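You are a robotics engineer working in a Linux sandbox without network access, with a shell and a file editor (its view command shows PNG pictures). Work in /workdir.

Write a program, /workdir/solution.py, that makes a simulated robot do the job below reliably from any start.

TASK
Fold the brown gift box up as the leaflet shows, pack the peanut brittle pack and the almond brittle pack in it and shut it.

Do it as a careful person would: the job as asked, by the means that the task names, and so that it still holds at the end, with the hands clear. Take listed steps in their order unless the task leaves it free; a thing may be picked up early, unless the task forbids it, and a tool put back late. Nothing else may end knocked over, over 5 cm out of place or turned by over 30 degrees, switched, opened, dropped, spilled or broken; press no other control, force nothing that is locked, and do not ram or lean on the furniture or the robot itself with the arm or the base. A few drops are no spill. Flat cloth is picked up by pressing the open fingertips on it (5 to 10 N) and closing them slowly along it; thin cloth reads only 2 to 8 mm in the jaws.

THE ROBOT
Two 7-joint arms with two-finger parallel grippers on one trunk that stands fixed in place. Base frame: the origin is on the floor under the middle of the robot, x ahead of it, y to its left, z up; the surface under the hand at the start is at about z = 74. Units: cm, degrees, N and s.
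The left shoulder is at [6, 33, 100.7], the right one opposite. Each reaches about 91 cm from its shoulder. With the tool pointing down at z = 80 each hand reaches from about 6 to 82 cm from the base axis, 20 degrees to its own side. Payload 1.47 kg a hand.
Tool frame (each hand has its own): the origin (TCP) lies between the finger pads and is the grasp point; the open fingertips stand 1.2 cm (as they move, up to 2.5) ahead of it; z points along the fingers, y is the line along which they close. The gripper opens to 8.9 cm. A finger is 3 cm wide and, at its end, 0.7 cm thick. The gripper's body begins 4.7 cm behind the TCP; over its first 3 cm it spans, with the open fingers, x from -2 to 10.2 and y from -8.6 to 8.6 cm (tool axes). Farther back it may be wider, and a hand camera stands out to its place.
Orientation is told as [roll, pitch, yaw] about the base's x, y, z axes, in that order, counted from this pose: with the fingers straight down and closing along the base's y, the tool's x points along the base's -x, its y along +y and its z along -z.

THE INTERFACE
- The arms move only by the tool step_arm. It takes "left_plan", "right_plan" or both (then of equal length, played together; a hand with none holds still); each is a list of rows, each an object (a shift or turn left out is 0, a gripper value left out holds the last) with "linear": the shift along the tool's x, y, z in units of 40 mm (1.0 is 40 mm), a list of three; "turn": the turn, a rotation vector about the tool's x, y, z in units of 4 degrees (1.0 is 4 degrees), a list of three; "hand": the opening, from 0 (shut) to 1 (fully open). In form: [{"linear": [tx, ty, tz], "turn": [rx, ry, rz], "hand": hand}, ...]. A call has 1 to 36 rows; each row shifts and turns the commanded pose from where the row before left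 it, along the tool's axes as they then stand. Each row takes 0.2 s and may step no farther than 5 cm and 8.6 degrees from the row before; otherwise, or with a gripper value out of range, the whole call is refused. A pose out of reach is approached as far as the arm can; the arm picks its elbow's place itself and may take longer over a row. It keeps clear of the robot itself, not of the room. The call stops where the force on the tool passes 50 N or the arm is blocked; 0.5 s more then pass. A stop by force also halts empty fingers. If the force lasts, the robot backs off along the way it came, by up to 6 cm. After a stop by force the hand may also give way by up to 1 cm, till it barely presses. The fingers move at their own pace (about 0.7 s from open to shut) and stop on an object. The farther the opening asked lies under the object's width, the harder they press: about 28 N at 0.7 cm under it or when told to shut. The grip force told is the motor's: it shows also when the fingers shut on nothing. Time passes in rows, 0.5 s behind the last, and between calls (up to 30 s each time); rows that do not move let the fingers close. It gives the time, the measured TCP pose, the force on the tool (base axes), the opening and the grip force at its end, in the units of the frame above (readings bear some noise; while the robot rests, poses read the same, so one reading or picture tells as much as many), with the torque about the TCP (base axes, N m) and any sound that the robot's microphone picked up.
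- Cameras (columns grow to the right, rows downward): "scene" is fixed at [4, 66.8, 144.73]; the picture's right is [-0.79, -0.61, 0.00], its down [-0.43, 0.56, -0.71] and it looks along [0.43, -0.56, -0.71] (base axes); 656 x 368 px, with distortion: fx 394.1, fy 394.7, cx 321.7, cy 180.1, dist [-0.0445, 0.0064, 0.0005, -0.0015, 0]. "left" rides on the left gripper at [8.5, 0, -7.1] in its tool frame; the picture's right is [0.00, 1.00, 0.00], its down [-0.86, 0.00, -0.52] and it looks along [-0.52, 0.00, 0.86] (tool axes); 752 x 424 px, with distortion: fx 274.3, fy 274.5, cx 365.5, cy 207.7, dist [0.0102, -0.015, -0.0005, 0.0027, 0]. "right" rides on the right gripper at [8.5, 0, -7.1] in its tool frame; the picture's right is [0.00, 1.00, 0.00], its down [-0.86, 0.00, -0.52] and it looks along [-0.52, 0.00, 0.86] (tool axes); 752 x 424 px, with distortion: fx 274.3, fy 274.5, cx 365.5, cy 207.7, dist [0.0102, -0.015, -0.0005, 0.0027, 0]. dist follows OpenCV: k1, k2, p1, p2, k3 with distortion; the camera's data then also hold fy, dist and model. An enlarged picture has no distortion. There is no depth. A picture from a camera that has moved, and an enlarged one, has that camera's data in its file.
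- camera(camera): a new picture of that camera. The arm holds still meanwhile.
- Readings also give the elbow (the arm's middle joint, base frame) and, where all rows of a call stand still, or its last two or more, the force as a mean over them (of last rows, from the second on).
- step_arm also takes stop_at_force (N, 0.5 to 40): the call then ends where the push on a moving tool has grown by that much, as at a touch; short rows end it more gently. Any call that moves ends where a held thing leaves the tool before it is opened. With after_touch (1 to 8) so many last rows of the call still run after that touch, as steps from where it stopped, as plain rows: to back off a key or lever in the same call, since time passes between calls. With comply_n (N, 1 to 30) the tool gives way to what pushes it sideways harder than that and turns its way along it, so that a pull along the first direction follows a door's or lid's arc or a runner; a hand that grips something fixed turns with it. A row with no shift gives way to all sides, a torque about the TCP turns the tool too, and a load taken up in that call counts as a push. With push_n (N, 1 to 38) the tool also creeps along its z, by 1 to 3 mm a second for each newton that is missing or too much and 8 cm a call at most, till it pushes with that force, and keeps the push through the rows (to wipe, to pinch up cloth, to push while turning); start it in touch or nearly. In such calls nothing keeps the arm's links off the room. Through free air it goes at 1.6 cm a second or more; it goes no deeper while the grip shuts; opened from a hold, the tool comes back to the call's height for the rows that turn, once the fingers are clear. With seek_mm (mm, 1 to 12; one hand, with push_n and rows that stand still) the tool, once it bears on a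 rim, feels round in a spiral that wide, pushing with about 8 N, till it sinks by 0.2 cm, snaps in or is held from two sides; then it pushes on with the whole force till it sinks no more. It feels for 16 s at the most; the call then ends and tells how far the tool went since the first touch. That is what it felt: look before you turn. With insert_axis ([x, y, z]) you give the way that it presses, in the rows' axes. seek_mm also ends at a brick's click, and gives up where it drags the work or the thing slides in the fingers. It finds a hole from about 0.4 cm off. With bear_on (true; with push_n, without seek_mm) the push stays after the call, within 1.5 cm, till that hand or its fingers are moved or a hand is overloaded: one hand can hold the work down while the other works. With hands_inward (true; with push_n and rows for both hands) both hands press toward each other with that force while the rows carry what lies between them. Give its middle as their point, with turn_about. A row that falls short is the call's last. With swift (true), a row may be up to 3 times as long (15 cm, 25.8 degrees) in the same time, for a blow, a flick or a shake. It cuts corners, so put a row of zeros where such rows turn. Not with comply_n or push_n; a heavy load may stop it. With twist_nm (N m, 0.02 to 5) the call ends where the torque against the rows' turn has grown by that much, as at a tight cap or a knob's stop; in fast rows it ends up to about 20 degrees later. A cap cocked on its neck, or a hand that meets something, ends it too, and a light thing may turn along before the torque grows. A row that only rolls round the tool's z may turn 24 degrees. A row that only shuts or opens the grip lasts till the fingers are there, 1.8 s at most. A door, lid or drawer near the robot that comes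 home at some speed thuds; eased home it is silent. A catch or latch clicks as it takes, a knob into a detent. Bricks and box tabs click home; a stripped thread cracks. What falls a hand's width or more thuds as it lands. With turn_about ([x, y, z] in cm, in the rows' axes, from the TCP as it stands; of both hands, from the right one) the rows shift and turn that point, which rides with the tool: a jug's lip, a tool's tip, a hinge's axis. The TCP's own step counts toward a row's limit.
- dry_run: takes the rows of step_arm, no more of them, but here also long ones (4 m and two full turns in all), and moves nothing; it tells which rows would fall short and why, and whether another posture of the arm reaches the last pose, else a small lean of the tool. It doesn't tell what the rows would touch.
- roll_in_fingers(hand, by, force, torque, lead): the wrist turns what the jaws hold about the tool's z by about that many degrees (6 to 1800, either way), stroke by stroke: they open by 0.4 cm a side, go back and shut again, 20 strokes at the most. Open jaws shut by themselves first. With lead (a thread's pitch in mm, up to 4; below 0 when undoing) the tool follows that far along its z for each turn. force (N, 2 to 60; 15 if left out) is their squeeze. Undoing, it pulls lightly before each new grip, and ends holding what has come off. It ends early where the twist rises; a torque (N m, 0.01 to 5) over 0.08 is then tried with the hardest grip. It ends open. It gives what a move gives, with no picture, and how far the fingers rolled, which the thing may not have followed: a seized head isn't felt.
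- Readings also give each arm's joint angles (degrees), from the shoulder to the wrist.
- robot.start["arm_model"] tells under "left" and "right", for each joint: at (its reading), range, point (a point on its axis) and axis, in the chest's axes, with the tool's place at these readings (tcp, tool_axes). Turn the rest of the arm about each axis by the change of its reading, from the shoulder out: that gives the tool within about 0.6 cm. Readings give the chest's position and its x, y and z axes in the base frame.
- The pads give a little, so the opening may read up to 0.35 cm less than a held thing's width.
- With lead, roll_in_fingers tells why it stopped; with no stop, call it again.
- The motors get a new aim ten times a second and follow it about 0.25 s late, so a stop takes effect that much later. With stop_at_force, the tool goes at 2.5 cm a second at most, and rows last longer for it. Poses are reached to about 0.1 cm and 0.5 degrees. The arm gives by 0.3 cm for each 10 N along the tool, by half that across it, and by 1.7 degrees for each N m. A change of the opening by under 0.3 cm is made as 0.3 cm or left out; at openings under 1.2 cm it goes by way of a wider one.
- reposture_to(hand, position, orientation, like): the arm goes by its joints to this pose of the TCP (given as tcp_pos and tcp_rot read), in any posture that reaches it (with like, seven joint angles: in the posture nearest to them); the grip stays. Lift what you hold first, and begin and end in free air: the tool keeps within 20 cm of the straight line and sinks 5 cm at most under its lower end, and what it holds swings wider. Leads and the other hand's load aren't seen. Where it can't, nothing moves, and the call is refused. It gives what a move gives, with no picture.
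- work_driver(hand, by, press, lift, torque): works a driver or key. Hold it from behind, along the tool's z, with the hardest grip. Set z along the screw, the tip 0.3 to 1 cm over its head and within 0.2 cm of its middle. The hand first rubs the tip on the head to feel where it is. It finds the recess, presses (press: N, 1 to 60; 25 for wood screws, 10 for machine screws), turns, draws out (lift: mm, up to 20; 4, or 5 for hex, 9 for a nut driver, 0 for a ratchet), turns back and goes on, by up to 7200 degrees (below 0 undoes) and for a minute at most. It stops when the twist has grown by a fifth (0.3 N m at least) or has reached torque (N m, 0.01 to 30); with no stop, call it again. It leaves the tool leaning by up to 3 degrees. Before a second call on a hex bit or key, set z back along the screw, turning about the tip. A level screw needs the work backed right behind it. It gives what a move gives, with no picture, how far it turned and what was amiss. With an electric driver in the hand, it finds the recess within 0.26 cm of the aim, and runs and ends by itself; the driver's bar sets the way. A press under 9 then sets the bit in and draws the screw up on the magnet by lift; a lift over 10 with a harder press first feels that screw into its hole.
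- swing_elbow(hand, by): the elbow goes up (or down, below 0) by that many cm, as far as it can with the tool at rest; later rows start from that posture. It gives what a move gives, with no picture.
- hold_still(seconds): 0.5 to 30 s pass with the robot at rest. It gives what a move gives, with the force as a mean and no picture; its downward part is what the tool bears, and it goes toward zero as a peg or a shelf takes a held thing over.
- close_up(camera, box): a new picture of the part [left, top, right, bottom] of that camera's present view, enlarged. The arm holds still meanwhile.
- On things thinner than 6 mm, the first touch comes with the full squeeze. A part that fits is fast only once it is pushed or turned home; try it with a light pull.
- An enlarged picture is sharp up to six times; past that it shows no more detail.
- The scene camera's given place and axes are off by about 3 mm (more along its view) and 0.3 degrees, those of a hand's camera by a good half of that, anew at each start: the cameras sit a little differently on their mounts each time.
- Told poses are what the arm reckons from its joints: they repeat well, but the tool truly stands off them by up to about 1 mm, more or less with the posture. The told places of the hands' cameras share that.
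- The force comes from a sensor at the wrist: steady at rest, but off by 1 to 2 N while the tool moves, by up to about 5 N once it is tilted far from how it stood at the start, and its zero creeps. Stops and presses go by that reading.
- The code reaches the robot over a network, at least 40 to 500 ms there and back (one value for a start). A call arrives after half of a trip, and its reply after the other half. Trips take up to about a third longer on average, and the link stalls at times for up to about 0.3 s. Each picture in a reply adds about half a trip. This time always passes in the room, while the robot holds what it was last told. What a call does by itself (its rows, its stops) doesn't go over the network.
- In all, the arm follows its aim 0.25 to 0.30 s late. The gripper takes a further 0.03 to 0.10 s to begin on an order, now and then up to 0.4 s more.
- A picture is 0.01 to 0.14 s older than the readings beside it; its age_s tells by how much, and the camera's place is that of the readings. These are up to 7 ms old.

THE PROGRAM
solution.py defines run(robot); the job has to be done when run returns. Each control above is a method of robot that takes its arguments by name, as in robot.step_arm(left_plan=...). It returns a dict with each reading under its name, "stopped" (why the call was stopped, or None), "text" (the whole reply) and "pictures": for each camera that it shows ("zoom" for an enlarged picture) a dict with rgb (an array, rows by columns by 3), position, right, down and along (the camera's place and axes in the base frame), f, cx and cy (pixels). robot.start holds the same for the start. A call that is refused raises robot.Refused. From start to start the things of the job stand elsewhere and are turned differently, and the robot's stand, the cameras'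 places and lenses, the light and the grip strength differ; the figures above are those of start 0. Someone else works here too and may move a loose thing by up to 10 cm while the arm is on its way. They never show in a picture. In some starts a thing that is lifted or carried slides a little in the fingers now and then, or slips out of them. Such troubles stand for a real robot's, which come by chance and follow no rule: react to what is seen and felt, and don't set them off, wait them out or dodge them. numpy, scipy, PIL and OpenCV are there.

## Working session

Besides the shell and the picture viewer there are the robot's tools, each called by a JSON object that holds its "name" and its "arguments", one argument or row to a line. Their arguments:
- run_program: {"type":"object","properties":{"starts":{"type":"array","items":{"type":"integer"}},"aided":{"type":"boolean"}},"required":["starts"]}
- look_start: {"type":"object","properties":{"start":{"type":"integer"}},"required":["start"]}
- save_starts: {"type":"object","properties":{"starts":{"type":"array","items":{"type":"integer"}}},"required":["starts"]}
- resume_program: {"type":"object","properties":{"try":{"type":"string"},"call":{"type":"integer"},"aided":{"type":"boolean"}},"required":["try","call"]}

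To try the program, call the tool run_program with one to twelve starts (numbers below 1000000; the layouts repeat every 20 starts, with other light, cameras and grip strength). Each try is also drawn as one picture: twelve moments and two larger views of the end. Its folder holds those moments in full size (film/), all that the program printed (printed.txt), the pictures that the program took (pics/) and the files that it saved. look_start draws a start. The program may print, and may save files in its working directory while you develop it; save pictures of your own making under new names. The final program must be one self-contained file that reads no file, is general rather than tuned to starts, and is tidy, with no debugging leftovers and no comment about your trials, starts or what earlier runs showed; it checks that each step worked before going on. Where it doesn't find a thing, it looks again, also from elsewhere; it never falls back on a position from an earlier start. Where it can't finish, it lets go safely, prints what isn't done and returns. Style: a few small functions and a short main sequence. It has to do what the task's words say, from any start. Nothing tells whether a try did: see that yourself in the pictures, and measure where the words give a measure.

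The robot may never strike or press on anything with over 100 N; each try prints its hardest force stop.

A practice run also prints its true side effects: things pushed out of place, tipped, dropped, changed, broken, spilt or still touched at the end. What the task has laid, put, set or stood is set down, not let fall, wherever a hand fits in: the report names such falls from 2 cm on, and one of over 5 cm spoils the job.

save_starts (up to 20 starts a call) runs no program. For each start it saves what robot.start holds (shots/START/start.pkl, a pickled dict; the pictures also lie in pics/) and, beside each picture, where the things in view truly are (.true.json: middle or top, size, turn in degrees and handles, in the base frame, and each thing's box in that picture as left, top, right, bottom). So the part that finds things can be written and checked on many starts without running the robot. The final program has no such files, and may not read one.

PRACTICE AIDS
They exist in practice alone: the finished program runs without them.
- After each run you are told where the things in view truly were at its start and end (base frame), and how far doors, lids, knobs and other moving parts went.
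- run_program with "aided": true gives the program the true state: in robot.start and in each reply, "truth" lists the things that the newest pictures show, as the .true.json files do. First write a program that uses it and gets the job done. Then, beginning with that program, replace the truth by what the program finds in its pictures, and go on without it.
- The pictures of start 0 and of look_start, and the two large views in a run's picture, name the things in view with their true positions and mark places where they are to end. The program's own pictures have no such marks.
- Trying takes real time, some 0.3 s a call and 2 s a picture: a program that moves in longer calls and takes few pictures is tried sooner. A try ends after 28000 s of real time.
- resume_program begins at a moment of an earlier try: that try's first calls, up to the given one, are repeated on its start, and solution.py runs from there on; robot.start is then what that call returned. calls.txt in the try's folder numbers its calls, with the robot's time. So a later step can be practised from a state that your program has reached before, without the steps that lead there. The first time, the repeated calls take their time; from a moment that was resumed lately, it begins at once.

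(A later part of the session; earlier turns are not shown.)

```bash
        x, y, z = ((points - self.position) @ c[axis] for axis in ('right', 'down', 'along'))
        x, y = np.clip(vec(x, y) / np.maximum(z, 1e-3), -1.6, 1.6)
        (k1, k2, p1, p2, k3), r2 = c.get('dist', [0] * 5), x * x + y * y
        k = 1 + r2 * (k1 + r2 * (k2 + r2 * k3))
        column = c['cx'] + c['f'] * (x * k + 2 * p1 * x * y + p2 * (r2 + 2 * x * x))
        row = c['cy'] + c.get('fy', c['f']) * (y * k + 2 * p2 * x * y + p1 * (r2 + 2 * y * y))
        return [map_coordinates(self.light[..., i], [row, column], order=1, cval=np.nan) for i in range(3)]

    def is_bare(self, points):
        """Whether the table shows through most of these points."""
        return np.mean(brown(*self.at(points)) < 0.5) > 0.5


def brown(r, g, b):
    return np.clip((r - b - 0.1) / 0.2, 0, 1)


def red(r, g, b):
    return r - g > 0.3


def green(r, g, b):
    return g - r > 0.07


CONTRAST = {brown: (-1, 0, 1), red: (-1, 1, 0), green: (1, -1, 0)}


def search(view, colour, shape, yaws, height=0.0, cell=0.5):
    """Where on the table a shape is best filled with this colour and ringed by others, and how well."""
    x, y = np.mgrid[5:95:cell, -70:80:cell]
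    seen = colour(*view.at(np.stack([x, y, x * 0 + TABLE + height], axis=-1)))
    seen = np.float32(np.nan_to_num(2 * seen - 1))
    outline, best = corners(shape), (None, -1)
    reach = int((np.linalg.norm(outline, axis=1).max() + 3) / cell)
    for yaw in yaws:
        inside = np.zeros((2 * reach + 1,) * 2, np.float32)
        cv2.fillPoly(inside, [np.int32(((outline @ turn('z', yaw).T)[:, 1::-1] / cell + reach) * 16)], 1, shift=4)
        ring = cv2.dilate(inside, np.ones((int(4 / cell) + 1,) * 2)) - inside
        score = cv2.filter2D(seen, -1, inside / inside.sum() - ring / ring.sum(), borderType=cv2.BORDER_CONSTANT) / 2
        i = np.where((x > 27) & (y < 55), score, -1).argmax()
        if score.flat[i] > best[1]:
            best = Frame(x.flat[i], y.flat[i], yaw), score.flat[i]
    return best


def refine(view, colour, shape, frame, base=0.0):
    """Fit a shape's outline, and the camera's height, to the edges near it; also give the share that was found."""
    points, normals = edges(shape)
    for span in (1.6, 1.0, 0.6, 0.4, 0.4):
        p, n = frame.point(points + base * UP), normals @ frame.axes.T
        p[:, 2] -= points[:, 2] * (((view.position - p) * n).sum(axis=1) > 0)
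        offsets = np.arange(-span, span + 0.01, 0.04)
        outer, inner = (view.at(p[:, None] + n[:, None] * (offsets + by)[:, None]) for by in (0.15, -0.15))
        rise = np.nan_to_num(np.tensordot(CONTRAST[colour], np.subtract(outer, inner), 1))
        peak = np.maximum(rise - 0.7 * rise.max(axis=1, keepdims=True), 1e-9)
        miss, sharp = peak @ offsets / peak.sum(axis=1), rise.max(axis=1) > 0.12
        scale = ((view.position - p) * n).sum(axis=1) / (view.position[2] - TABLE)
        slope = np.c_[n[:, :2], np.cross(p - frame.origin, n)[:, 2] * np.pi / 180, scale]
        change = np.zeros(4)
        for _ in range(6):
            weighted = slope.T * (sharp / (1 + ((miss - slope @ change) / (0.3 * span)) ** 2)) ** 2
            change = np.linalg.solve(weighted @ slope + np.diag([.05, .05, .01, 1]), weighted @ miss)
        frame = Frame(*(frame.origin[:2] + change[:2]), frame.yaw + change[2])
        view.position = view.position + change[3] * UP
    return frame, np.mean(sharp & (abs(miss) < 0.25))


def hover(hand, spot, height=36, yaw=180):
    """Hold the camera over a spot, looking straight down; the hand is then on its -x side at yaw 180, +y at 90."""
    axes = turn('z', yaw) @ tool(0, 0, 31)
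    tcp = vec(*spot[:2], TABLE + height) - axes @ vec(8.5, 0, -7.1)
    hand.swing_to((tcp, axes), yaw if hand.side == 'left' else yaw - 360)


def glance(hand):
    picture = hand.robot.camera(camera=hand.side)['pictures'][hand.side]
    keep(hand, picture)  #D
    return View(picture, hand.aim[1] @ hand.camera_error)


def look(hand, spot, height=36, yaw=180):
    hover(hand, spot, height, yaw)
    return glance(hand)


def locate(view, shape, guess=None):
    """The box's frame, from a guess that is nearly right or else from a search; None if it is not seen."""
    if guess:
        box, found = refine(view, brown, shape, guess)
        print('  refit', (box.origin - guess.origin)[:2], round(box.yaw - guess.yaw, 1), round(found, 2))  #D
        if found > 0.5:
            return box
    yaws = guess.yaw + np.arange(-40, 41, 4) if guess else range(-180, 180, 4)
    box, score = search(view, brown, shape, yaws, cell=1)
    box, found = refine(view, brown, shape, box)
    print('  search', box.origin[:2], round(box.yaw, 1), round(score, 2), round(found, 2))  #D
    return box if score > 0.4 and found > 0.35 else None


def survey(hand, shape, guess=None, over=6):
    """Look down on the box, from other places if need be; give its frame and the view."""
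    spot, height = (guess.point(over * V), 36) if guess else (vec(48, 18, 0), 42)
    for dx, dy, dz, yaw in [(0, 0, 0, 180), (-5, 8, 5, 180), (0, 4, 5, 0)]:
        view = look(hand, spot + (dx, dy, 0), height + dz, yaw)
        box = locate(view, shape, guess)
        if box:
            return box, view
    raise Trouble('the box was not found')


def calibrate(hand, box):
    """Find the camera's sideways error: it changes sign when the hand turns half round."""
    first, second = (locate(look(hand, box.point(6 * V), yaw=yaw), BLANK, box) for yaw in (0, 180))
    if first and first.is_near(second, 1.6):
        hand.camera_error = hand.camera_error + (first.point(6 * V) - second.point(6 * V)) @ hand.aim[1] / 2
    print('  camera', hand.camera_error)  #D


def board_edge(view, box):
    """How far to the left the coloured things on the blank's right reach."""
    x, y = np.mgrid[30:72:0.5, -40:box.origin[1]:0.5]
    points = np.stack([x, y, x * 0 + TABLE], axis=-1)
    u, v, _ = np.moveaxis(box.local(points), -1, 0)
    light = view.at(points)
    taken = (brown(*light) + green(*light) > 0.6) & ((abs(u) > 14) | (abs(v - 6.4) > 24.7))
    return y[cv2.morphologyEx(np.uint8(taken), cv2.MORPH_OPEN, np.ones((4, 4))) > 0].max(initial=-40)


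def angle_seen(hand, box, flap):
    """Look how far a flap is folded: the table shows wherever its edge has passed."""
    view = look(hand, box.point((flap.hinge + flap.out * flap.length) * V), yaw=90)
    along = np.outer(np.linspace(-3, 3, 25), np.cross(flap.out, UP))
    angles = np.arange(0, 110)
    bare = [view.is_bare(box.point(p + along)) for p in arc(flap.hinge, flap.out, UP, flap.length - 0.3, angles)]
    show(hand, '  angle seen %d' % angles[bare].max(initial=0))  #D
    return angles[bare].max(initial=0)


def find_pack(hand, colour, spot):
    """Look for a pack, first over this spot, then elsewhere, and at last from nearly above it."""
    for spot in [spot[:2], spot[:2] - (5, 9), (46, -25), (44, 2), (56, -20)]:
        for _ in range(2):
            view = look(hand, spot)
            pack, score = search(view, colour, PACK, range(-30, 150, 4), 2)
            pack, found = refine(view, colour, PACK, pack, 0.6)
            print('  pack', colour.__name__, pack.origin[:2], round(pack.yaw, 1), round(score, 2), round(found, 2))  #D
            if score < 0.25 or found < 0.35:
                break
            if np.linalg.norm(pack.origin[:2] - spot) < 12:
                return pack
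            spot = pack.origin[:2]
    raise Trouble('a pack was not found')
EOF
cat > dev/fold.py <<'EOF'


# ---- Handling the card

Flap = namedtuple('Flap', 'hinge out length')


def drag(hand, box, goal, edge):
    """Slide the flat blank under the fingertips. It turns only while it slides, and half as far as they do."""
    by = np.clip((goal.yaw - box.yaw + 180) % 360 - 180, -45, 45)
    swept = np.vstack([corners(BLANK) @ turn('z', box.yaw + by * t).T for t in np.linspace(0, 1.2, 7)])
    spot = vec(min(max(goal.origin[0], 20 - swept[:, 0].min()), 69 - swept[:, 0].max()),
               max(goal.origin[1], edge + 4.5 - swept[:, 1].min()), TABLE)
    x, y, _ = box.origin + 1.15 * (spot - box.origin)
    turns = np.linspace(0, 1.9 * by, int(abs(by) * 1.3) + 3)
    path = [Frame(x + 1.5 * np.cos(i * np.pi / 4), y + 1.5 * np.sin(i * np.pi / 4), box.yaw + a)
            for i, a in enumerate(turns)] + [Frame(x, y, box.yaw + turns[-1])]
    if hand.pin(box, (0, 0), tool(180 - by - box.yaw), 7, width=FULL):
        tcp, axes = box.local(hand.aim[0]), box.axes.T @ hand.aim[1]
        hand.move(*[(f.point(tcp), f.axes @ axes) for f in path], step=1.5, settle=2); show(hand,'dragged')
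    hand.unpin()


def hold(hand, eye, box, shape, at, lean, force, low=None):
    """Pin the box with one hand while the other watches that it is still there; give its frame."""
    for _ in attempts('the box could not be held down'):
        hand.unpin()
        box, _ = survey(eye, shape, box)
        hand.move(box.pose((*at, 12), tool(90, lean), 6), width=6)
        if box.is_near(locate(glance(eye), shape, box)) and hand.pin(box, at, tool(90, lean), force, low):
            seen = locate(glance(eye), shape, box); show(hand,'pinned')
            if box.is_near(seen):
                return seen


def hold_tray(hand, eye, box, shape):
    """Pin the tray by the top of its front wall."""
    return hold(hand, eye, box, shape, (0, -8.5), 25, 20, 4.4)


def prise(hand, holder, box, flap, axes, force, angle=34):
    """Bend a flat flap up a little, by the friction of a pad on its edge; tell how far off its place it lay."""
    hinge, out, length = flap
    edge, way, angles = hinge + out * length, box.axes @ -out, np.linspace(4, angle, 9)
    at = lambda gap, height: box.pose(edge + gap * out + height * UP, axes, FULL, -out)
    for force in force * vec(1, 1.1, 1.25):
        holder.bear(-36 * UP - way * force / 2)
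        hand.move(at(0.6, 7), width=FULL)
        hand.move(at(0.6, 0.6))
        hand.tare()
        hand.move(at(0.6, 0.05), step=0.4, settle=1)
        hand.touch(-UP, 0.8, force=1.5, step=0.1)
        hand.shift(*(way * 0.65), step=0.3, settle=1)
        hand.touch(way, 1.2, force=5, step=0.2)
        hand.bear(way * force - 2.5 * UP)
        off, give = (at(0, 0)[0] - hand.measured()[0]) @ way, hand.give()
        start = hand.aim[0] - give @ (way * force - 1.5 * UP)
        pushes = np.add(arc(0, -out, -UP, force, angles), arc(0, UP, -out, 16 / length, angles))
        hand.move(*[(start + box.axes @ (p - edge) + give @ box.axes @ push, hand.aim[1])
                    for p, push in zip(arc(hinge, out, UP, length, angles), pushes)], step=1.5); show(hand,'flick %.2f' % off)
        held = hand.push() @ way > force / 2
        hand.move(at(0.9, 0.55 * length), step=1.5); show(hand,'off')
        if abs(off) > 0.8:
            break
        if held:
            return off
    return 0


def turn_over(hand, box, flap, axes, angle, seconds):
    """Get a fingertip under a raised flap, push it over to this angle and let it spring back."""
    def at(beyond, angles):
        tips = arc(flap.hinge + 0.25 * UP, flap.out, UP, flap.length + np.array(beyond), angles)
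        return [box.pose(tip, axes, HALF, -flap.out) for tip in tips]
    hand.move(*at(1.5, 25), width=HALF, settle=2)
    hand.move(*at([0.8, 0], 0))
    hand.move(*at([-0.45, -0.6, -0.75, -0.95, -1.15, -1.35], [4, 10, 18, 29, 45, 60]), step=flap.length / 6); show(hand,'under')
    hand.move(*at(-1.35, np.linspace(75, angle, 5)), settle=1)
    goal = hand.aim[0]
    for _ in range(2):
        hand.shift(*(goal - hand.measured()[0]), step=0.4, settle=1)
    hand.wait(seconds); show(hand,'held')
    hand.move(*at([-1.2, -1.2, -1, 0], np.linspace(angle, 45, 5)[1:]))
    hand.shift(0, 0, 6)


def fold_flap(hand, holder, box, flap, over, least, seconds, force=14):
    """Fold a flap over so far that it springs back to no less than `least` degrees, and look that it did."""
    sideways, seen = abs(flap.out @ U), 0
    yaw, above = 180 + 90 * sideways, flap.hinge + 1.4 * flap.out + 5.5 * V
    axes = leaning(tool(yaw), flap.out, 3.3)
    for attempt in attempts('a flap did not stay up'):
        hand.swing_to(box.pose(above + 20 * UP, axes, FULL), yaw)
        hand.move(box.pose(above + 12 * UP, axes, FULL))
        if seen < 30:
            off = prise(hand, holder, box, flap._replace(hinge=flap.hinge - 1.9 * sideways * V), axes, force)
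            flap = flap._replace(hinge=flap.hinge + off * flap.out)
        turn_over(hand, box, flap, axes, over + 3 * attempt * (seen >= 30), seconds)
        holder.bear(-20 * UP)
        seen = angle_seen(hand, box, flap)
        if seen >= least:
            return


def fold_ear(hand, box, side, end, axes):
    """Push an ear round its crease with one finger, then squeeze it toward its side, which the other one backs."""
    hinge, out, inward, width = vec(side * 8.75, end * 7.33, 2.0), end * V, -side * U, 5.8
    corner, angles = out * 1.5 * abs(out @ axes[:, 0]), range(0, 121, 15)
    tips = [p + corner - n * CARD / 2 - inward * 0.7 * (n @ inward > 0.2)
            for p, n in zip(arc(hinge, out, inward, 3.9, angles), arc(0, inward, -out, 1, angles))]
    path = [box.pose(tip, axes, width, -inward) for tip in [hinge - 4 * inward + 5.4 * out] + tips]
    hand.move((path[0][0] - 6 * path[0][1][:, 2], path[0][1]), width=width)
    hand.move(path[0])
    hand.move(*path[1:], step=0.9)
    hand.move(box.pose(hinge - out * 3 - inward * CARD / 2, axes, 2.2, inward), width=2.2, step=0.8, settle=1)
    hand.wait(3); show(hand,'ear held')
    hand.move(path[-1], width=width, settle=1)
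    hand.back_off(6, settle=1); show(hand,'ear rest')


def fold_ear_pair(hand, box, end):
    """Fold the two ears at one end in, until the table shows wherever they could stick out."""
    yaw, sides = 180 + 90 * end, (1, -1)
    outside = lambda side: [box.point([(side * u, end * v, 3.3) for v in (9.5, 10, 10.5)]) for u in np.arange(8.6, 12, 0.3)]
    for _ in attempts('an ear did not fold in'):
        axes = tool(yaw, -15 * end)
        hand.swing_to(box.pose((0, end * 14, 20), axes, FULL), 270 * end)
        for side in sides:
            fold_ear(hand, box, side, end, axes)
        view = look(hand, box.point(end * 11 * V), yaw=360 - yaw)
        sides = [side for side in sides if not all(map(view.is_bare, outside(side)))]
        print('  ears out', sides)  #D
        if not sides:
            return


def nudge(hand, box, side):
    """Push a side upright once more."""
    at = lambda u, z: box.pose((side * u, -4.5, z), tool(90), HALF, -side * U)
    hand.move(at(10.3, 8), width=HALF)
    hand.move(at(10.3, 3), at(8.55, 3), settle=2)
    hand.move(at(10.3, 3), at(10.3, 8), step=1); show(hand,'nudged')


def raise_front(hand, holder, box):
    """Lift the front wall, with its top and the inner wall still in line, against the ears."""
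    at = lambda out, z, lean: box.pose((0, -7.65 - out, z), leaning(tool(180), -V, lean), HALF, V)
    hand.move(box.pose((0, -15, 12), tool(180), FULL))
    prise(hand, holder, box, Flap(-12.5 * V, -V, 4.45), leaning(tool(180), -V, 3.3), 14, 48)
    hand.move(at(10.5, 2.5, 10), width=HALF, settle=1)
    hand.move(at(10, 0.35, 10))
    rise = [(6.3 * np.cos(np.radians(a)), 6.3 * np.sin(np.radians(a)), 40 - a / 4) for a in (30, 40, 55, 70, 85, 95)]
    hand.move(*[at(*p) for p in [(9.1, 0.4, 10), (8.2, 1.2, 20), (7.1, 1.8, 30), (5.9, 2.2, 35)] + rise], step=0.7); show(hand,'raised')
    hand.wait(1)
    hand.move(at(3, 6, 15), at(6, 5, 15), at(6, 11, 10)); show(hand,'front')


def roll_front(hand, box):
    """With shut jaws: tip the inner wall over, press the wall's top level, and swing the inner wall down."""
    at = lambda out, z: box.pose((0, -6.15 - out, z), tool(90), 0)
    hand.move(at(10.5, 12), width=0)
    hand.move(at(10.5, 6.5))
    hand.tare()
    hand.move(at(6, 7.5), at(2.5, 8.3), at(0.8, 7.6), at(0.2, 6.4), at(0.4, 5.5), at(0.6, 5), step=0.6); show(hand,'tipped')
    for force in (18, 30):
        hand.bear(box.axes @ V * 1.5 - force * UP, rounds=2); show(hand,'level')
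    hand.move(at(0.2, 3.8), at(-1.6, 4), at(-3.4, 3.9), at(-3.5, 2.6), at(-3, 1.5), at(-2.3, 1), step=0.5); show(hand,'swung')
    hand.move(at(-3, 1.8), at(-3, 9)); show(hand,'rolled')


def pinch_front(hand, box):
    """Hold the front wall up with one finger, turn the inner wall down with the other, and squeeze them together."""
    def go(out, z, lean, width, **options):
        hand.move(box.pose((0, -7.65 - out, z), leaning(tool(180), -V, lean), width, V), width=width, **options)
    go(5, 10, 20, 7)
    go(4.5, 3, 35, 7)
    go(2.3, 3.3, 35, 7, step=1)
    go(0.2, 3.7, 35, 7, step=0.7)
    go(0.2, 3.7, 35, 4.4, settle=2)
    for z, lean, width in [(3.7, 15, 4.1), (3.4, 0, 4.1), (2.3, 0, 3.6), (1.3, 0, 3.1),
                           (0.6, 0, 2.6), (0.6, 0, 2.0), (0.6, 0, 1.4), (0.6, 0, 0.5)]:
        go(0.2, z, lean, width, step=0.4, swing=4, settle=1)
    hand.wait(3); show(hand,'pinch %.1f' % hand.read('grip_force'))
    for z, lean in [(0.9, 6), (0.6, -6), (0.9, 8), (0.6, -6), (0.9, 8), (0.6, 0)]:
        if hand.read('grip_width') > 1.2:
            go(0.2, z, lean, 0.5, swing=2, settle=2); show(hand,'rock %d' % lean)
    hand.grip(3.5); show(hand,'open')
    hand.shift(0, 0, 9)


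def press_front(hand, box):
    """Press on the wall's top, so that the inner wall's tabs go home."""
    hand.move(box.pose((0, -7.3, 8), tool(180), 0), width=0, settle=2)
    hand.move(box.pose((0, -7.3, 5.3), tool(180), 0), step=1)
    hand.tare()
    hand.touch(-UP, 1.2)
    for force in (20, 30):
        hand.bear(-force * UP); show(hand,'press')
    hand.bear(-3 * UP, rounds=1)
    hand.shift(0, 0, 4)


def heel(box, v, z, lean):
    """The pose of shut jaws that lean back over the lid, with the fingertips' front edge at (v, z)."""
    axes = tool(270, -lean)
    return box.pose(vec(0, v, z) + 1.5 * axes[:, 0], axes, 0)


def on_lid(wall, lid, reach):
    """The (v, z) of the lid's outer face this far from its crease, with the back wall and the lid folded so far."""
    a, b = np.radians([wall, wall + lid])
    return vec(7.65 + 4.55 * np.cos(a) + reach * np.cos(b) + 0.15 * np.sin(b),
               0.15 + 4.55 * np.sin(a) + reach * np.sin(b) - 0.15 * np.cos(b))


def lift_lid(hand, box, length):
    """Bend the lid up off the table a little, by the friction of the shut jaws on its far edge."""
    far = 12.2 + length
    hand.move(heel(box, far + 4, 8, -1), width=0)
    hand.move(heel(box, far + 4, 0.5, -1))
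    hand.tare()
    hand.touch(-UP, 1.2, force=1.5, step=0.15)
    hand.shift(*(box.axes @ vec(0, -3.6, 0.04)), step=0.7, settle=2)
    hand.touch(box.axes @ -V, 2, force=5.5, step=0.15)
    slack = ((hand.aim[0] - heel(box, far, 0, -1)[0]) @ box.axes)[1:]
    for bend in range(10, 41, 10):
        hand.move(heel(box, *(on_lid(0, bend, length) + slack * (1, 1 + bend / 20)), -1), step=0.7); show(hand,'bend%d'%bend)
    hand.move(heel(box, far + 4, 10, 5), step=1); show(hand,'lifted %.2f' % slack[0])


def raise_lid(hand, box, length, end):
    """Get behind the lid's raised edge and push it up, sliding outward so that the back wall is what bends."""
    far = 12.2 + length
    hand.move(heel(box, far + 4, 8, 25), width=0)
    hand.move(heel(box, far + 3, 1.5, 25), heel(box, far - 1.5, 1.5, 25), heel(box, far - 4, 2, 35), step=1, swing=4); show(hand,'under')
    angles = np.linspace(18, end, 6)
    for p in arc(7.65 * V, V, UP, length + 0.6 + angles / 70, angles):
        hand.move(heel(box, *p[1:], 35), step=1)
    hand.wait(3); show(hand,'lid held')
    hand.move(heel(box, 8, 18, 35), heel(box, 18, 17, 35), heel(box, 27, 14, 35), step=1.5)
    return angle_seen(hand, box, Flap(7.65 * V, V, 4.55 + length)) > 25


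def lay_lid(hand, box):
    """Tip the raised lid back and hold it down on the table."""
    at = lambda v, z: heel(box, v - 3, z, 0)
    hand.swing_to(at(32, 26), 270)
    hand.move(at(10, 26), at(9, 18), width=0)
    tips = arc(7.65 * V + CARD * UP, V, UP, 17.5, [77, 70, 57, 50, 37, 30, 22, 15, 12, 5])
    hand.move(*[at(v, z) for _, v, z in tips], step=1.5)
    hand.tare()
    hand.pinning = True
    hand.move(at(25.15, 0.6), step=0.5)
    hand.touch(-UP, 1, force=4)
    hand.bear(-12 * UP)
    hand.wait(5); show(hand,'laid')


def shut_lid(hand, guide, box):
    """One hand folds the lid down while the other, from holding the front wall, steers the tuck in behind it."""
    def push(*keys):
        hand.move(*[heel(box, *on_lid(wall, lid, reach), lean) for wall, lid, reach, lean in keys], step=0.6, swing=3); show(hand,str(keys[-1]))
    upright = lambda v, z: box.pose((0, v - 1.5, z), tool(90), 6)
    hand.swing_to(box.pose((0, 32, 26), tool(270), 0), 270)
    hand.move(heel(box, 27, 14, 35), width=0)
    hand.move(heel(box, 26, 5.5, 45), heel(box, 15, 5.5, 45), step=1.5)
    push((55, 20, 3.3, 42), (75, 25, 3.6, 32), (88, 28, 3.8, 25), (91, 38, 4, 20))
    push((91, 48, 4.3, 20), (91, 58, 4.6, 20), (91, 69, 5, 15))
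    guide.bear(-5 * UP, rounds=1)
    guide.move(box.pose((0, -10, 5.5), tool(90, 25), 6), upright(-10, 6.8), step=0.8, swing=4)
    guide.tare()
    guide.move(upright(-9, 6.7), upright(-8.2, 6.3), upright(-7.4, 5.7), upright(-6.45, 5.1), step=0.4, settle=1); show(guide,'in')
    guide.touch(-UP, 0.8)
    guide.bear(-8 * UP, rounds=1); show(guide,'hold')
    push((91, 75, 5.1, 10), (91, 80, 5.2, 6))
    guide.move(upright(-6.6, 5.1), upright(-8, 5.3), step=0.5)
    push((91, 86, 5.3, 3), (91, 92, 5.3, 0))
    hand.shift(0, 0, 12, step=0.8); show(hand,'off')
    guide.unpin()


# ---- Handling the packs

def pick(hand, pack, colour):
    """Take a pack gently across its width, if it is still where it was seen; tell whether it is held."""
    at = lambda z: pack.pose((0, 0, z), tool(90), 7.4)
    hand.swing_to(at(14), pack.yaw - 270)
    hand.move(at(9), width=7.4, settle=2)
    seen, score = search(glance(hand), colour, PACK, [pack.yaw], 1.8)
    print('  near', (seen.origin - pack.origin)[:2], round(score, 2))  #D
    if score < 0.2 or not pack.is_near(seen, 1.6):
        return False
    if hand.move(at(1.4), step=1, stop_at_force=6):
        hand.tare()
        hand.touch(-UP, 1.8, step=0.2)
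        hand.shift(0, 0, 0.9)
        if hand.grip(4.7) > 4.8 and hand.read('grip_force') > 4:
            show(hand,'grasp %.2f %.1f' % (hand.read('grip_width'), hand.read('grip_force')))  #D
            return True
    hand.grip(7.4)
    hand.move(at(9))
    return False


def set_down(hand, most):
    """Lower a held pack until it rests, and let go of it."""
    hand.tare()
    hand.touch(-UP, most, step=0.15); show(hand,'down')
    hand.grip(6.1)
    hand.shift(0, 0, 10, step=1.5)


def put_in(hand, eye, box, u):
    """Carry a held pack low to the box, lift it over the front wall and set it down on the floor."""
    at = lambda v, z: box.pose((u, v, z), tool(90), 5.2)
    carry = lambda *poses: hand.move(*poses, step=1.5, swing=6, carrying=True) and hand.read('grip_force') > 4
    height = 4.1 if box.local(hand.aim[0])[1] < -15 else 6.4
    held = carry((vec(*hand.aim[0][:2], at(0, height)[0][2]), hand.aim[1]), at(-15, height)); show(hand,'carried %.1f' % hand.read('grip_force'))
    box = locate(glance(eye), RIM, box)
    if held and box:
        carry(at(-15, 6.4), at(0.3, 6.4), at(0.3, 2.7))
    set_down(hand, hand.aim[0][2] - TABLE - tip_reach(5.2) if hand.read('grip_force') > 4 else 0)
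EOF
cat > dev/main.py <<'EOF'


# ---- The steps

ASIDE = vec(46, -26)


def lay_out(left, right, box):
    """slide the flat box to where both hands reach it"""
    for _ in attempts('the flat box did not slide into place', 14):
        right.unpin()
        hover(right, ASIDE)
        box, view = survey(left, BLANK)
        edge = board_edge(view, box)
        y = max(19, edge + 22.5)
        goal = Frame(48 - (y - 19) / 2, y, 1)
        if not goal.is_near(box, 1.5, 4):
            drag(left, box, goal, edge)
            continue
        calibrate(left, box)
        right.swing_to(box.pose((0, -14, 18), tool(90, 33), 6), -270)
        box = hold(right, left, box, BLANK, (0, -3), 33, 30)
        if goal.is_near(box, 3, 6):
            return box


def fold_sides(left, right, box):
    """fold the sides up"""
    for side in (1, -1):
        fold_flap(left, right, box, Flap(vec(side * 8.6, 2.5, 0), side * U, 4.45), 150, 76, 10)
        box, _ = survey(left, OPEN, box)
    return box


def fold_ears(left, right, box):
    """fold the ears in"""
    fold_ear_pair(left, box, 1)
    left.swing_to(box.pose((0, 14, 20), tool(270, -35), 6), 270)
    if not left.pin(box, (0, 3.5), tool(270, -35), 20):
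        raise Trouble('the box could not be held down')
    right.unpin()
    fold_ear_pair(right, box, -1)
    return box


def fold_front(left, right, box):
    """roll the front wall over the ears till its tabs click"""
    heard = left.clicks + right.clicks
    for _ in attempts('the tabs did not click'):
        right.swing_to(box.pose((0, -16, 20), tool(90), HALF), -270)
        for side in (1, -1):
            nudge(right, box, side)
        raise_front(right, left, box)
        left.bear(box.axes @ V * 3 - 28 * UP)
        roll_front(right, box)
        pinch_front(right, box)
        press_front(right, box)
        if left.clicks + right.clicks >= heard + 2:
            return box


def slide_tray(left, right, box):
    """draw the tray to where both hands reach its lid"""
    goal = Frame(46, box.origin[1] - 7, 0)
    at = lambda frame, z: frame.pose((0, -7.27, z), tool(180), 1)
    for _ in attempts('the tray did not slide into place'):
        right.unpin()
        right.move(at(box, 8), width=4, settle=1)
        right.move(at(box, 2))
        right.grip(0.8); show(right,'pinch')
        left.unpin()
        left.move(box.pose((0, 23, 20), tool(270), 6))
        right.move(at(goal, 2), step=0.8, swing=2, settle=1); show(right,'slid')
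        right.grip(3)
        right.move(at(goal, 9), goal.pose((0, -12, 13), tool(90, 25), 6))
        box = hold_tray(right, left, goal, TRAY)
        if goal.is_near(box, 3, 8):
            return box


def fold_back(left, right, box):
    """fold the back wall up with the lid"""
    for _ in attempts('the back wall did not rise'):
        left.swing_to(box.pose((0, 30, 20), tool(270), 0), 270)
        lift_lid(left, box, 17.9)
        if raise_lid(left, box, 17.9, 124):
            return box


def fold_lid_flaps(left, right, box):
    """fold the lid's wings and tuck in"""
    lay_lid(left, box)
    right.unpin()
    right.move(box.pose((0, 12, 14), tool(90, 33), 6))
    if not right.pin(box, (0, 16.6), tool(90, 33), 30):
        raise Trouble('the lid could not be held down')
    left.unpin()
    box, _ = survey(left, BACK, box, 30)
    for side in (1, -1):
        fold_flap(left, right, box, Flap(vec(side * 8.2, 22.2, 0), side * U, 3.65), 163, 82, 4)
    fold_flap(left, right, box, Flap(26.4 * V, V, 3.7), 100, 38, 0.5, force=16)
    right.unpin()
    right.move(box.pose((0, 8, 16), tool(90, 33), 6), box.pose((0, -12, 14), tool(90, 25), 6))
    return box


def open_lid(left, right, box):
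    """stand the lid up again"""
    for _ in attempts('the lid did not rise'):
        box = hold_tray(right, left, box, RIM)
        left.swing_to(box.pose((0, 32, 22), tool(270), 0), 270)
        if raise_lid(left, box, 14.35, 118):
            right.unpin()
            return box


def put_packs_in(left, right, box):
    """put the peanut and the almond brittle in"""
    side = 1
    for colour in (red, green):
        spot = ASIDE
        for _ in attempts('a pack could not be put in', 7):
            pack = find_pack(right, colour, spot)
            box, _ = survey(left, RIM, box, 26)
            u, v, _ = box.local(pack.point(corners(PACK))).T
            print('  in box', box.local(pack.origin)[:2], round(pack.yaw - box.yaw, 1))  #D
            if max(abs(u)) < 7.5 and max(abs(v - 0.6)) < 6.5:
                break
            spot = pack.origin
            if pick(right, pack, colour):
                put_in(right, left, box, 3.45 * side)
                spot = box.point(-7 * V)
        side = -np.sign(u.mean())
    return box


def shut(left, right, box):
    """shut the lid"""
    for _ in attempts('the lid did not stay down'):
        right.swing_to(box.pose((0, -14, 18), tool(90, 25), 6), -270)
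        box = hold_tray(right, left, box, RIM)
        shut_lid(left, right, box)
        hover(right, ASIDE)
        left.wait(5); show(left,'rest')
        view = look(left, box.point((-8, -3, 0)), 30)
        print('  lid below', [z for z in np.arange(4, 9, 0.1).round(1) if view.is_bare(box.point([(8.2, v, z) for v in np.linspace(-6, -3, 12)]))][:1])  #D
        if view.is_bare(box.point([(8.2, v, 6.3) for v in np.linspace(-6, -3, 12)])):
            return box


STEPS = [lay_out, fold_sides, fold_ears, fold_front, slide_tray, fold_back, fold_lid_flaps, open_lid, put_packs_in, shut]


def let_go(hand):
    """Take a hand gently off whatever it holds or presses, and lift it clear."""
    if hand.pinning:
        hand.unpin()
    elif hand.aim[0][2] < TABLE + 12:
        hand.grip(hand.read('grip_width') + 1.2)
    hand.shift(0, 0, max(TABLE + 24 - hand.aim[0][2], 0), step=1.5)


def run(robot):
    left, right, box = Hand(robot, 'left'), Hand(robot, 'right'), None
    left.other, right.other = right, left
    for done, step in enumerate(STEPS):
        try:
            box = step(left, right, box)
        except (Trouble, robot.Refused) as trouble:
            print(f'Stopped: {trouble}. Not done:', '; '.join(step.__doc__ for step in STEPS[done:]))
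            let_go(left)
            let_go(right)
            return
    print('The box is folded, packed and shut.')
EOF
python3 - <<'EOF'
s=open('/workdir/dev/dbg.py').read()
s=s.replace("""        if name in ('start','Refused'): return f""","""        if name == 'start': return dict(f, arm_model=arm_model(self._r))
        if name == 'Refused': return f""")
s=s.replace("h.zero.tolist(), h.camera_error.tolist()) for h in (L, R)]","h.zero.tolist(), h.camera_error.tolist(), h.pinning) for h in (L, R)]")
s=s.replace("h.camera_error = np.array(s[3])","h.camera_error = np.array(s[3]); h.pinning = s[4]")
s=s.replace("""    print('==', name, L.robot._t, box and np.r_[box.origin[:2], box.yaw])""","""    T = truth(); ab = lambda n: ''.join(w[0] for w in n.split()).upper()
    print('==', name, round(L.robot._t), box and np.r_[box.origin[:2], box.yaw].round(1), 'T', SEEN.get('box'), ' '.join(f'{k}={v}' for k, v in SEEN.items() if k != 'box' and v))""")
s=s.replace("""builtins.print('FAILED', step.__name__, repr(e)[:200])""","""builtins.print('FAILED', step.__name__, repr(e)[:200]); let_go(L); let_go(R)""")
s=s.replace("HIDE = {'LBE','RBE','LFE','RFE'}","HIDE = set()")
open('/workdir/dev/dbg.py','w').write(s)
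s=open('/workdir/dev/b.py').read()
s=s.replace("[s for s, _ in STEPS]","STEPS")
s=s.replace("src = ''.join(","""if 'final' in opt:
    import re
    src = ''.join(open(f'/workdir/dev/{n}.py').read() for n in ('core','see','fold','main'))
    src = ''.join(re.sub(r'; show\\(.*', '', l) for l in src.splitlines(True) if not l.rstrip().endswith('#D'))
    assert 'show(' not in src and '#D' not in src
    open('/workdir/solution.py','w').write(src); print(len(src.splitlines()), 'lines; longest', max(map(len, src.splitlines()))); sys.exit()
src = ''.join(""")
open('/workdir/dev/b.py','w').write(s)
s=open('/workdir/dev/smoke.py').read()
s=s.replace("for n in ('touch', 'bear'):","for n in ('touch', 'bear', 'pin'):")
s=s.replace("wrap(G, 'prise', lambda *a, **k: True)","wrap(G, 'prise', lambda *a, **k: 0.1)")
s=s.replace("wrap(G, 'stands', lambda *a, **k: True); wrap(G, 'require', lambda *a, **k: True)","wrap(G, 'angle_seen', lambda *a, **k: 90); wrap(G['View'], 'is_bare', lambda *a, **k: True); wrap(G, 'pick', lambda *a: True)")
s=s.replace("wrap(G, 'find_pack', lambda *a, **k: F(45, -20, 20))","import itertools; PK = itertools.cycle([F(45, -20, 20), F(49, 12.3, 0)]); wrap(G, 'find_pack', lambda *a, **k: next(PK))")
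open('/workdir/dev/smoke.py','w').write(s)
EOF
python3 dev/b.py final=1 && python3 dev/smoke.py; python3 dev/b.py && python3 dev/smoke.py
```

```text
904 lines; longest 124
The box is folded, packed and shut.
smoke: calls 672 time 835.2
Traceback (most recent call last):
  File "solution.py", line 262, in dev_run
    mark(L, R, box, step.__name__); box = step(L, R, box)
                                          ~~~~^^^^^^^^^^^
  File "solution.py", line 870, in pack
    raise Trouble('a pack could not be put in')
Trouble: a pack could not be put in


smoke: calls 672 time 835.2
```

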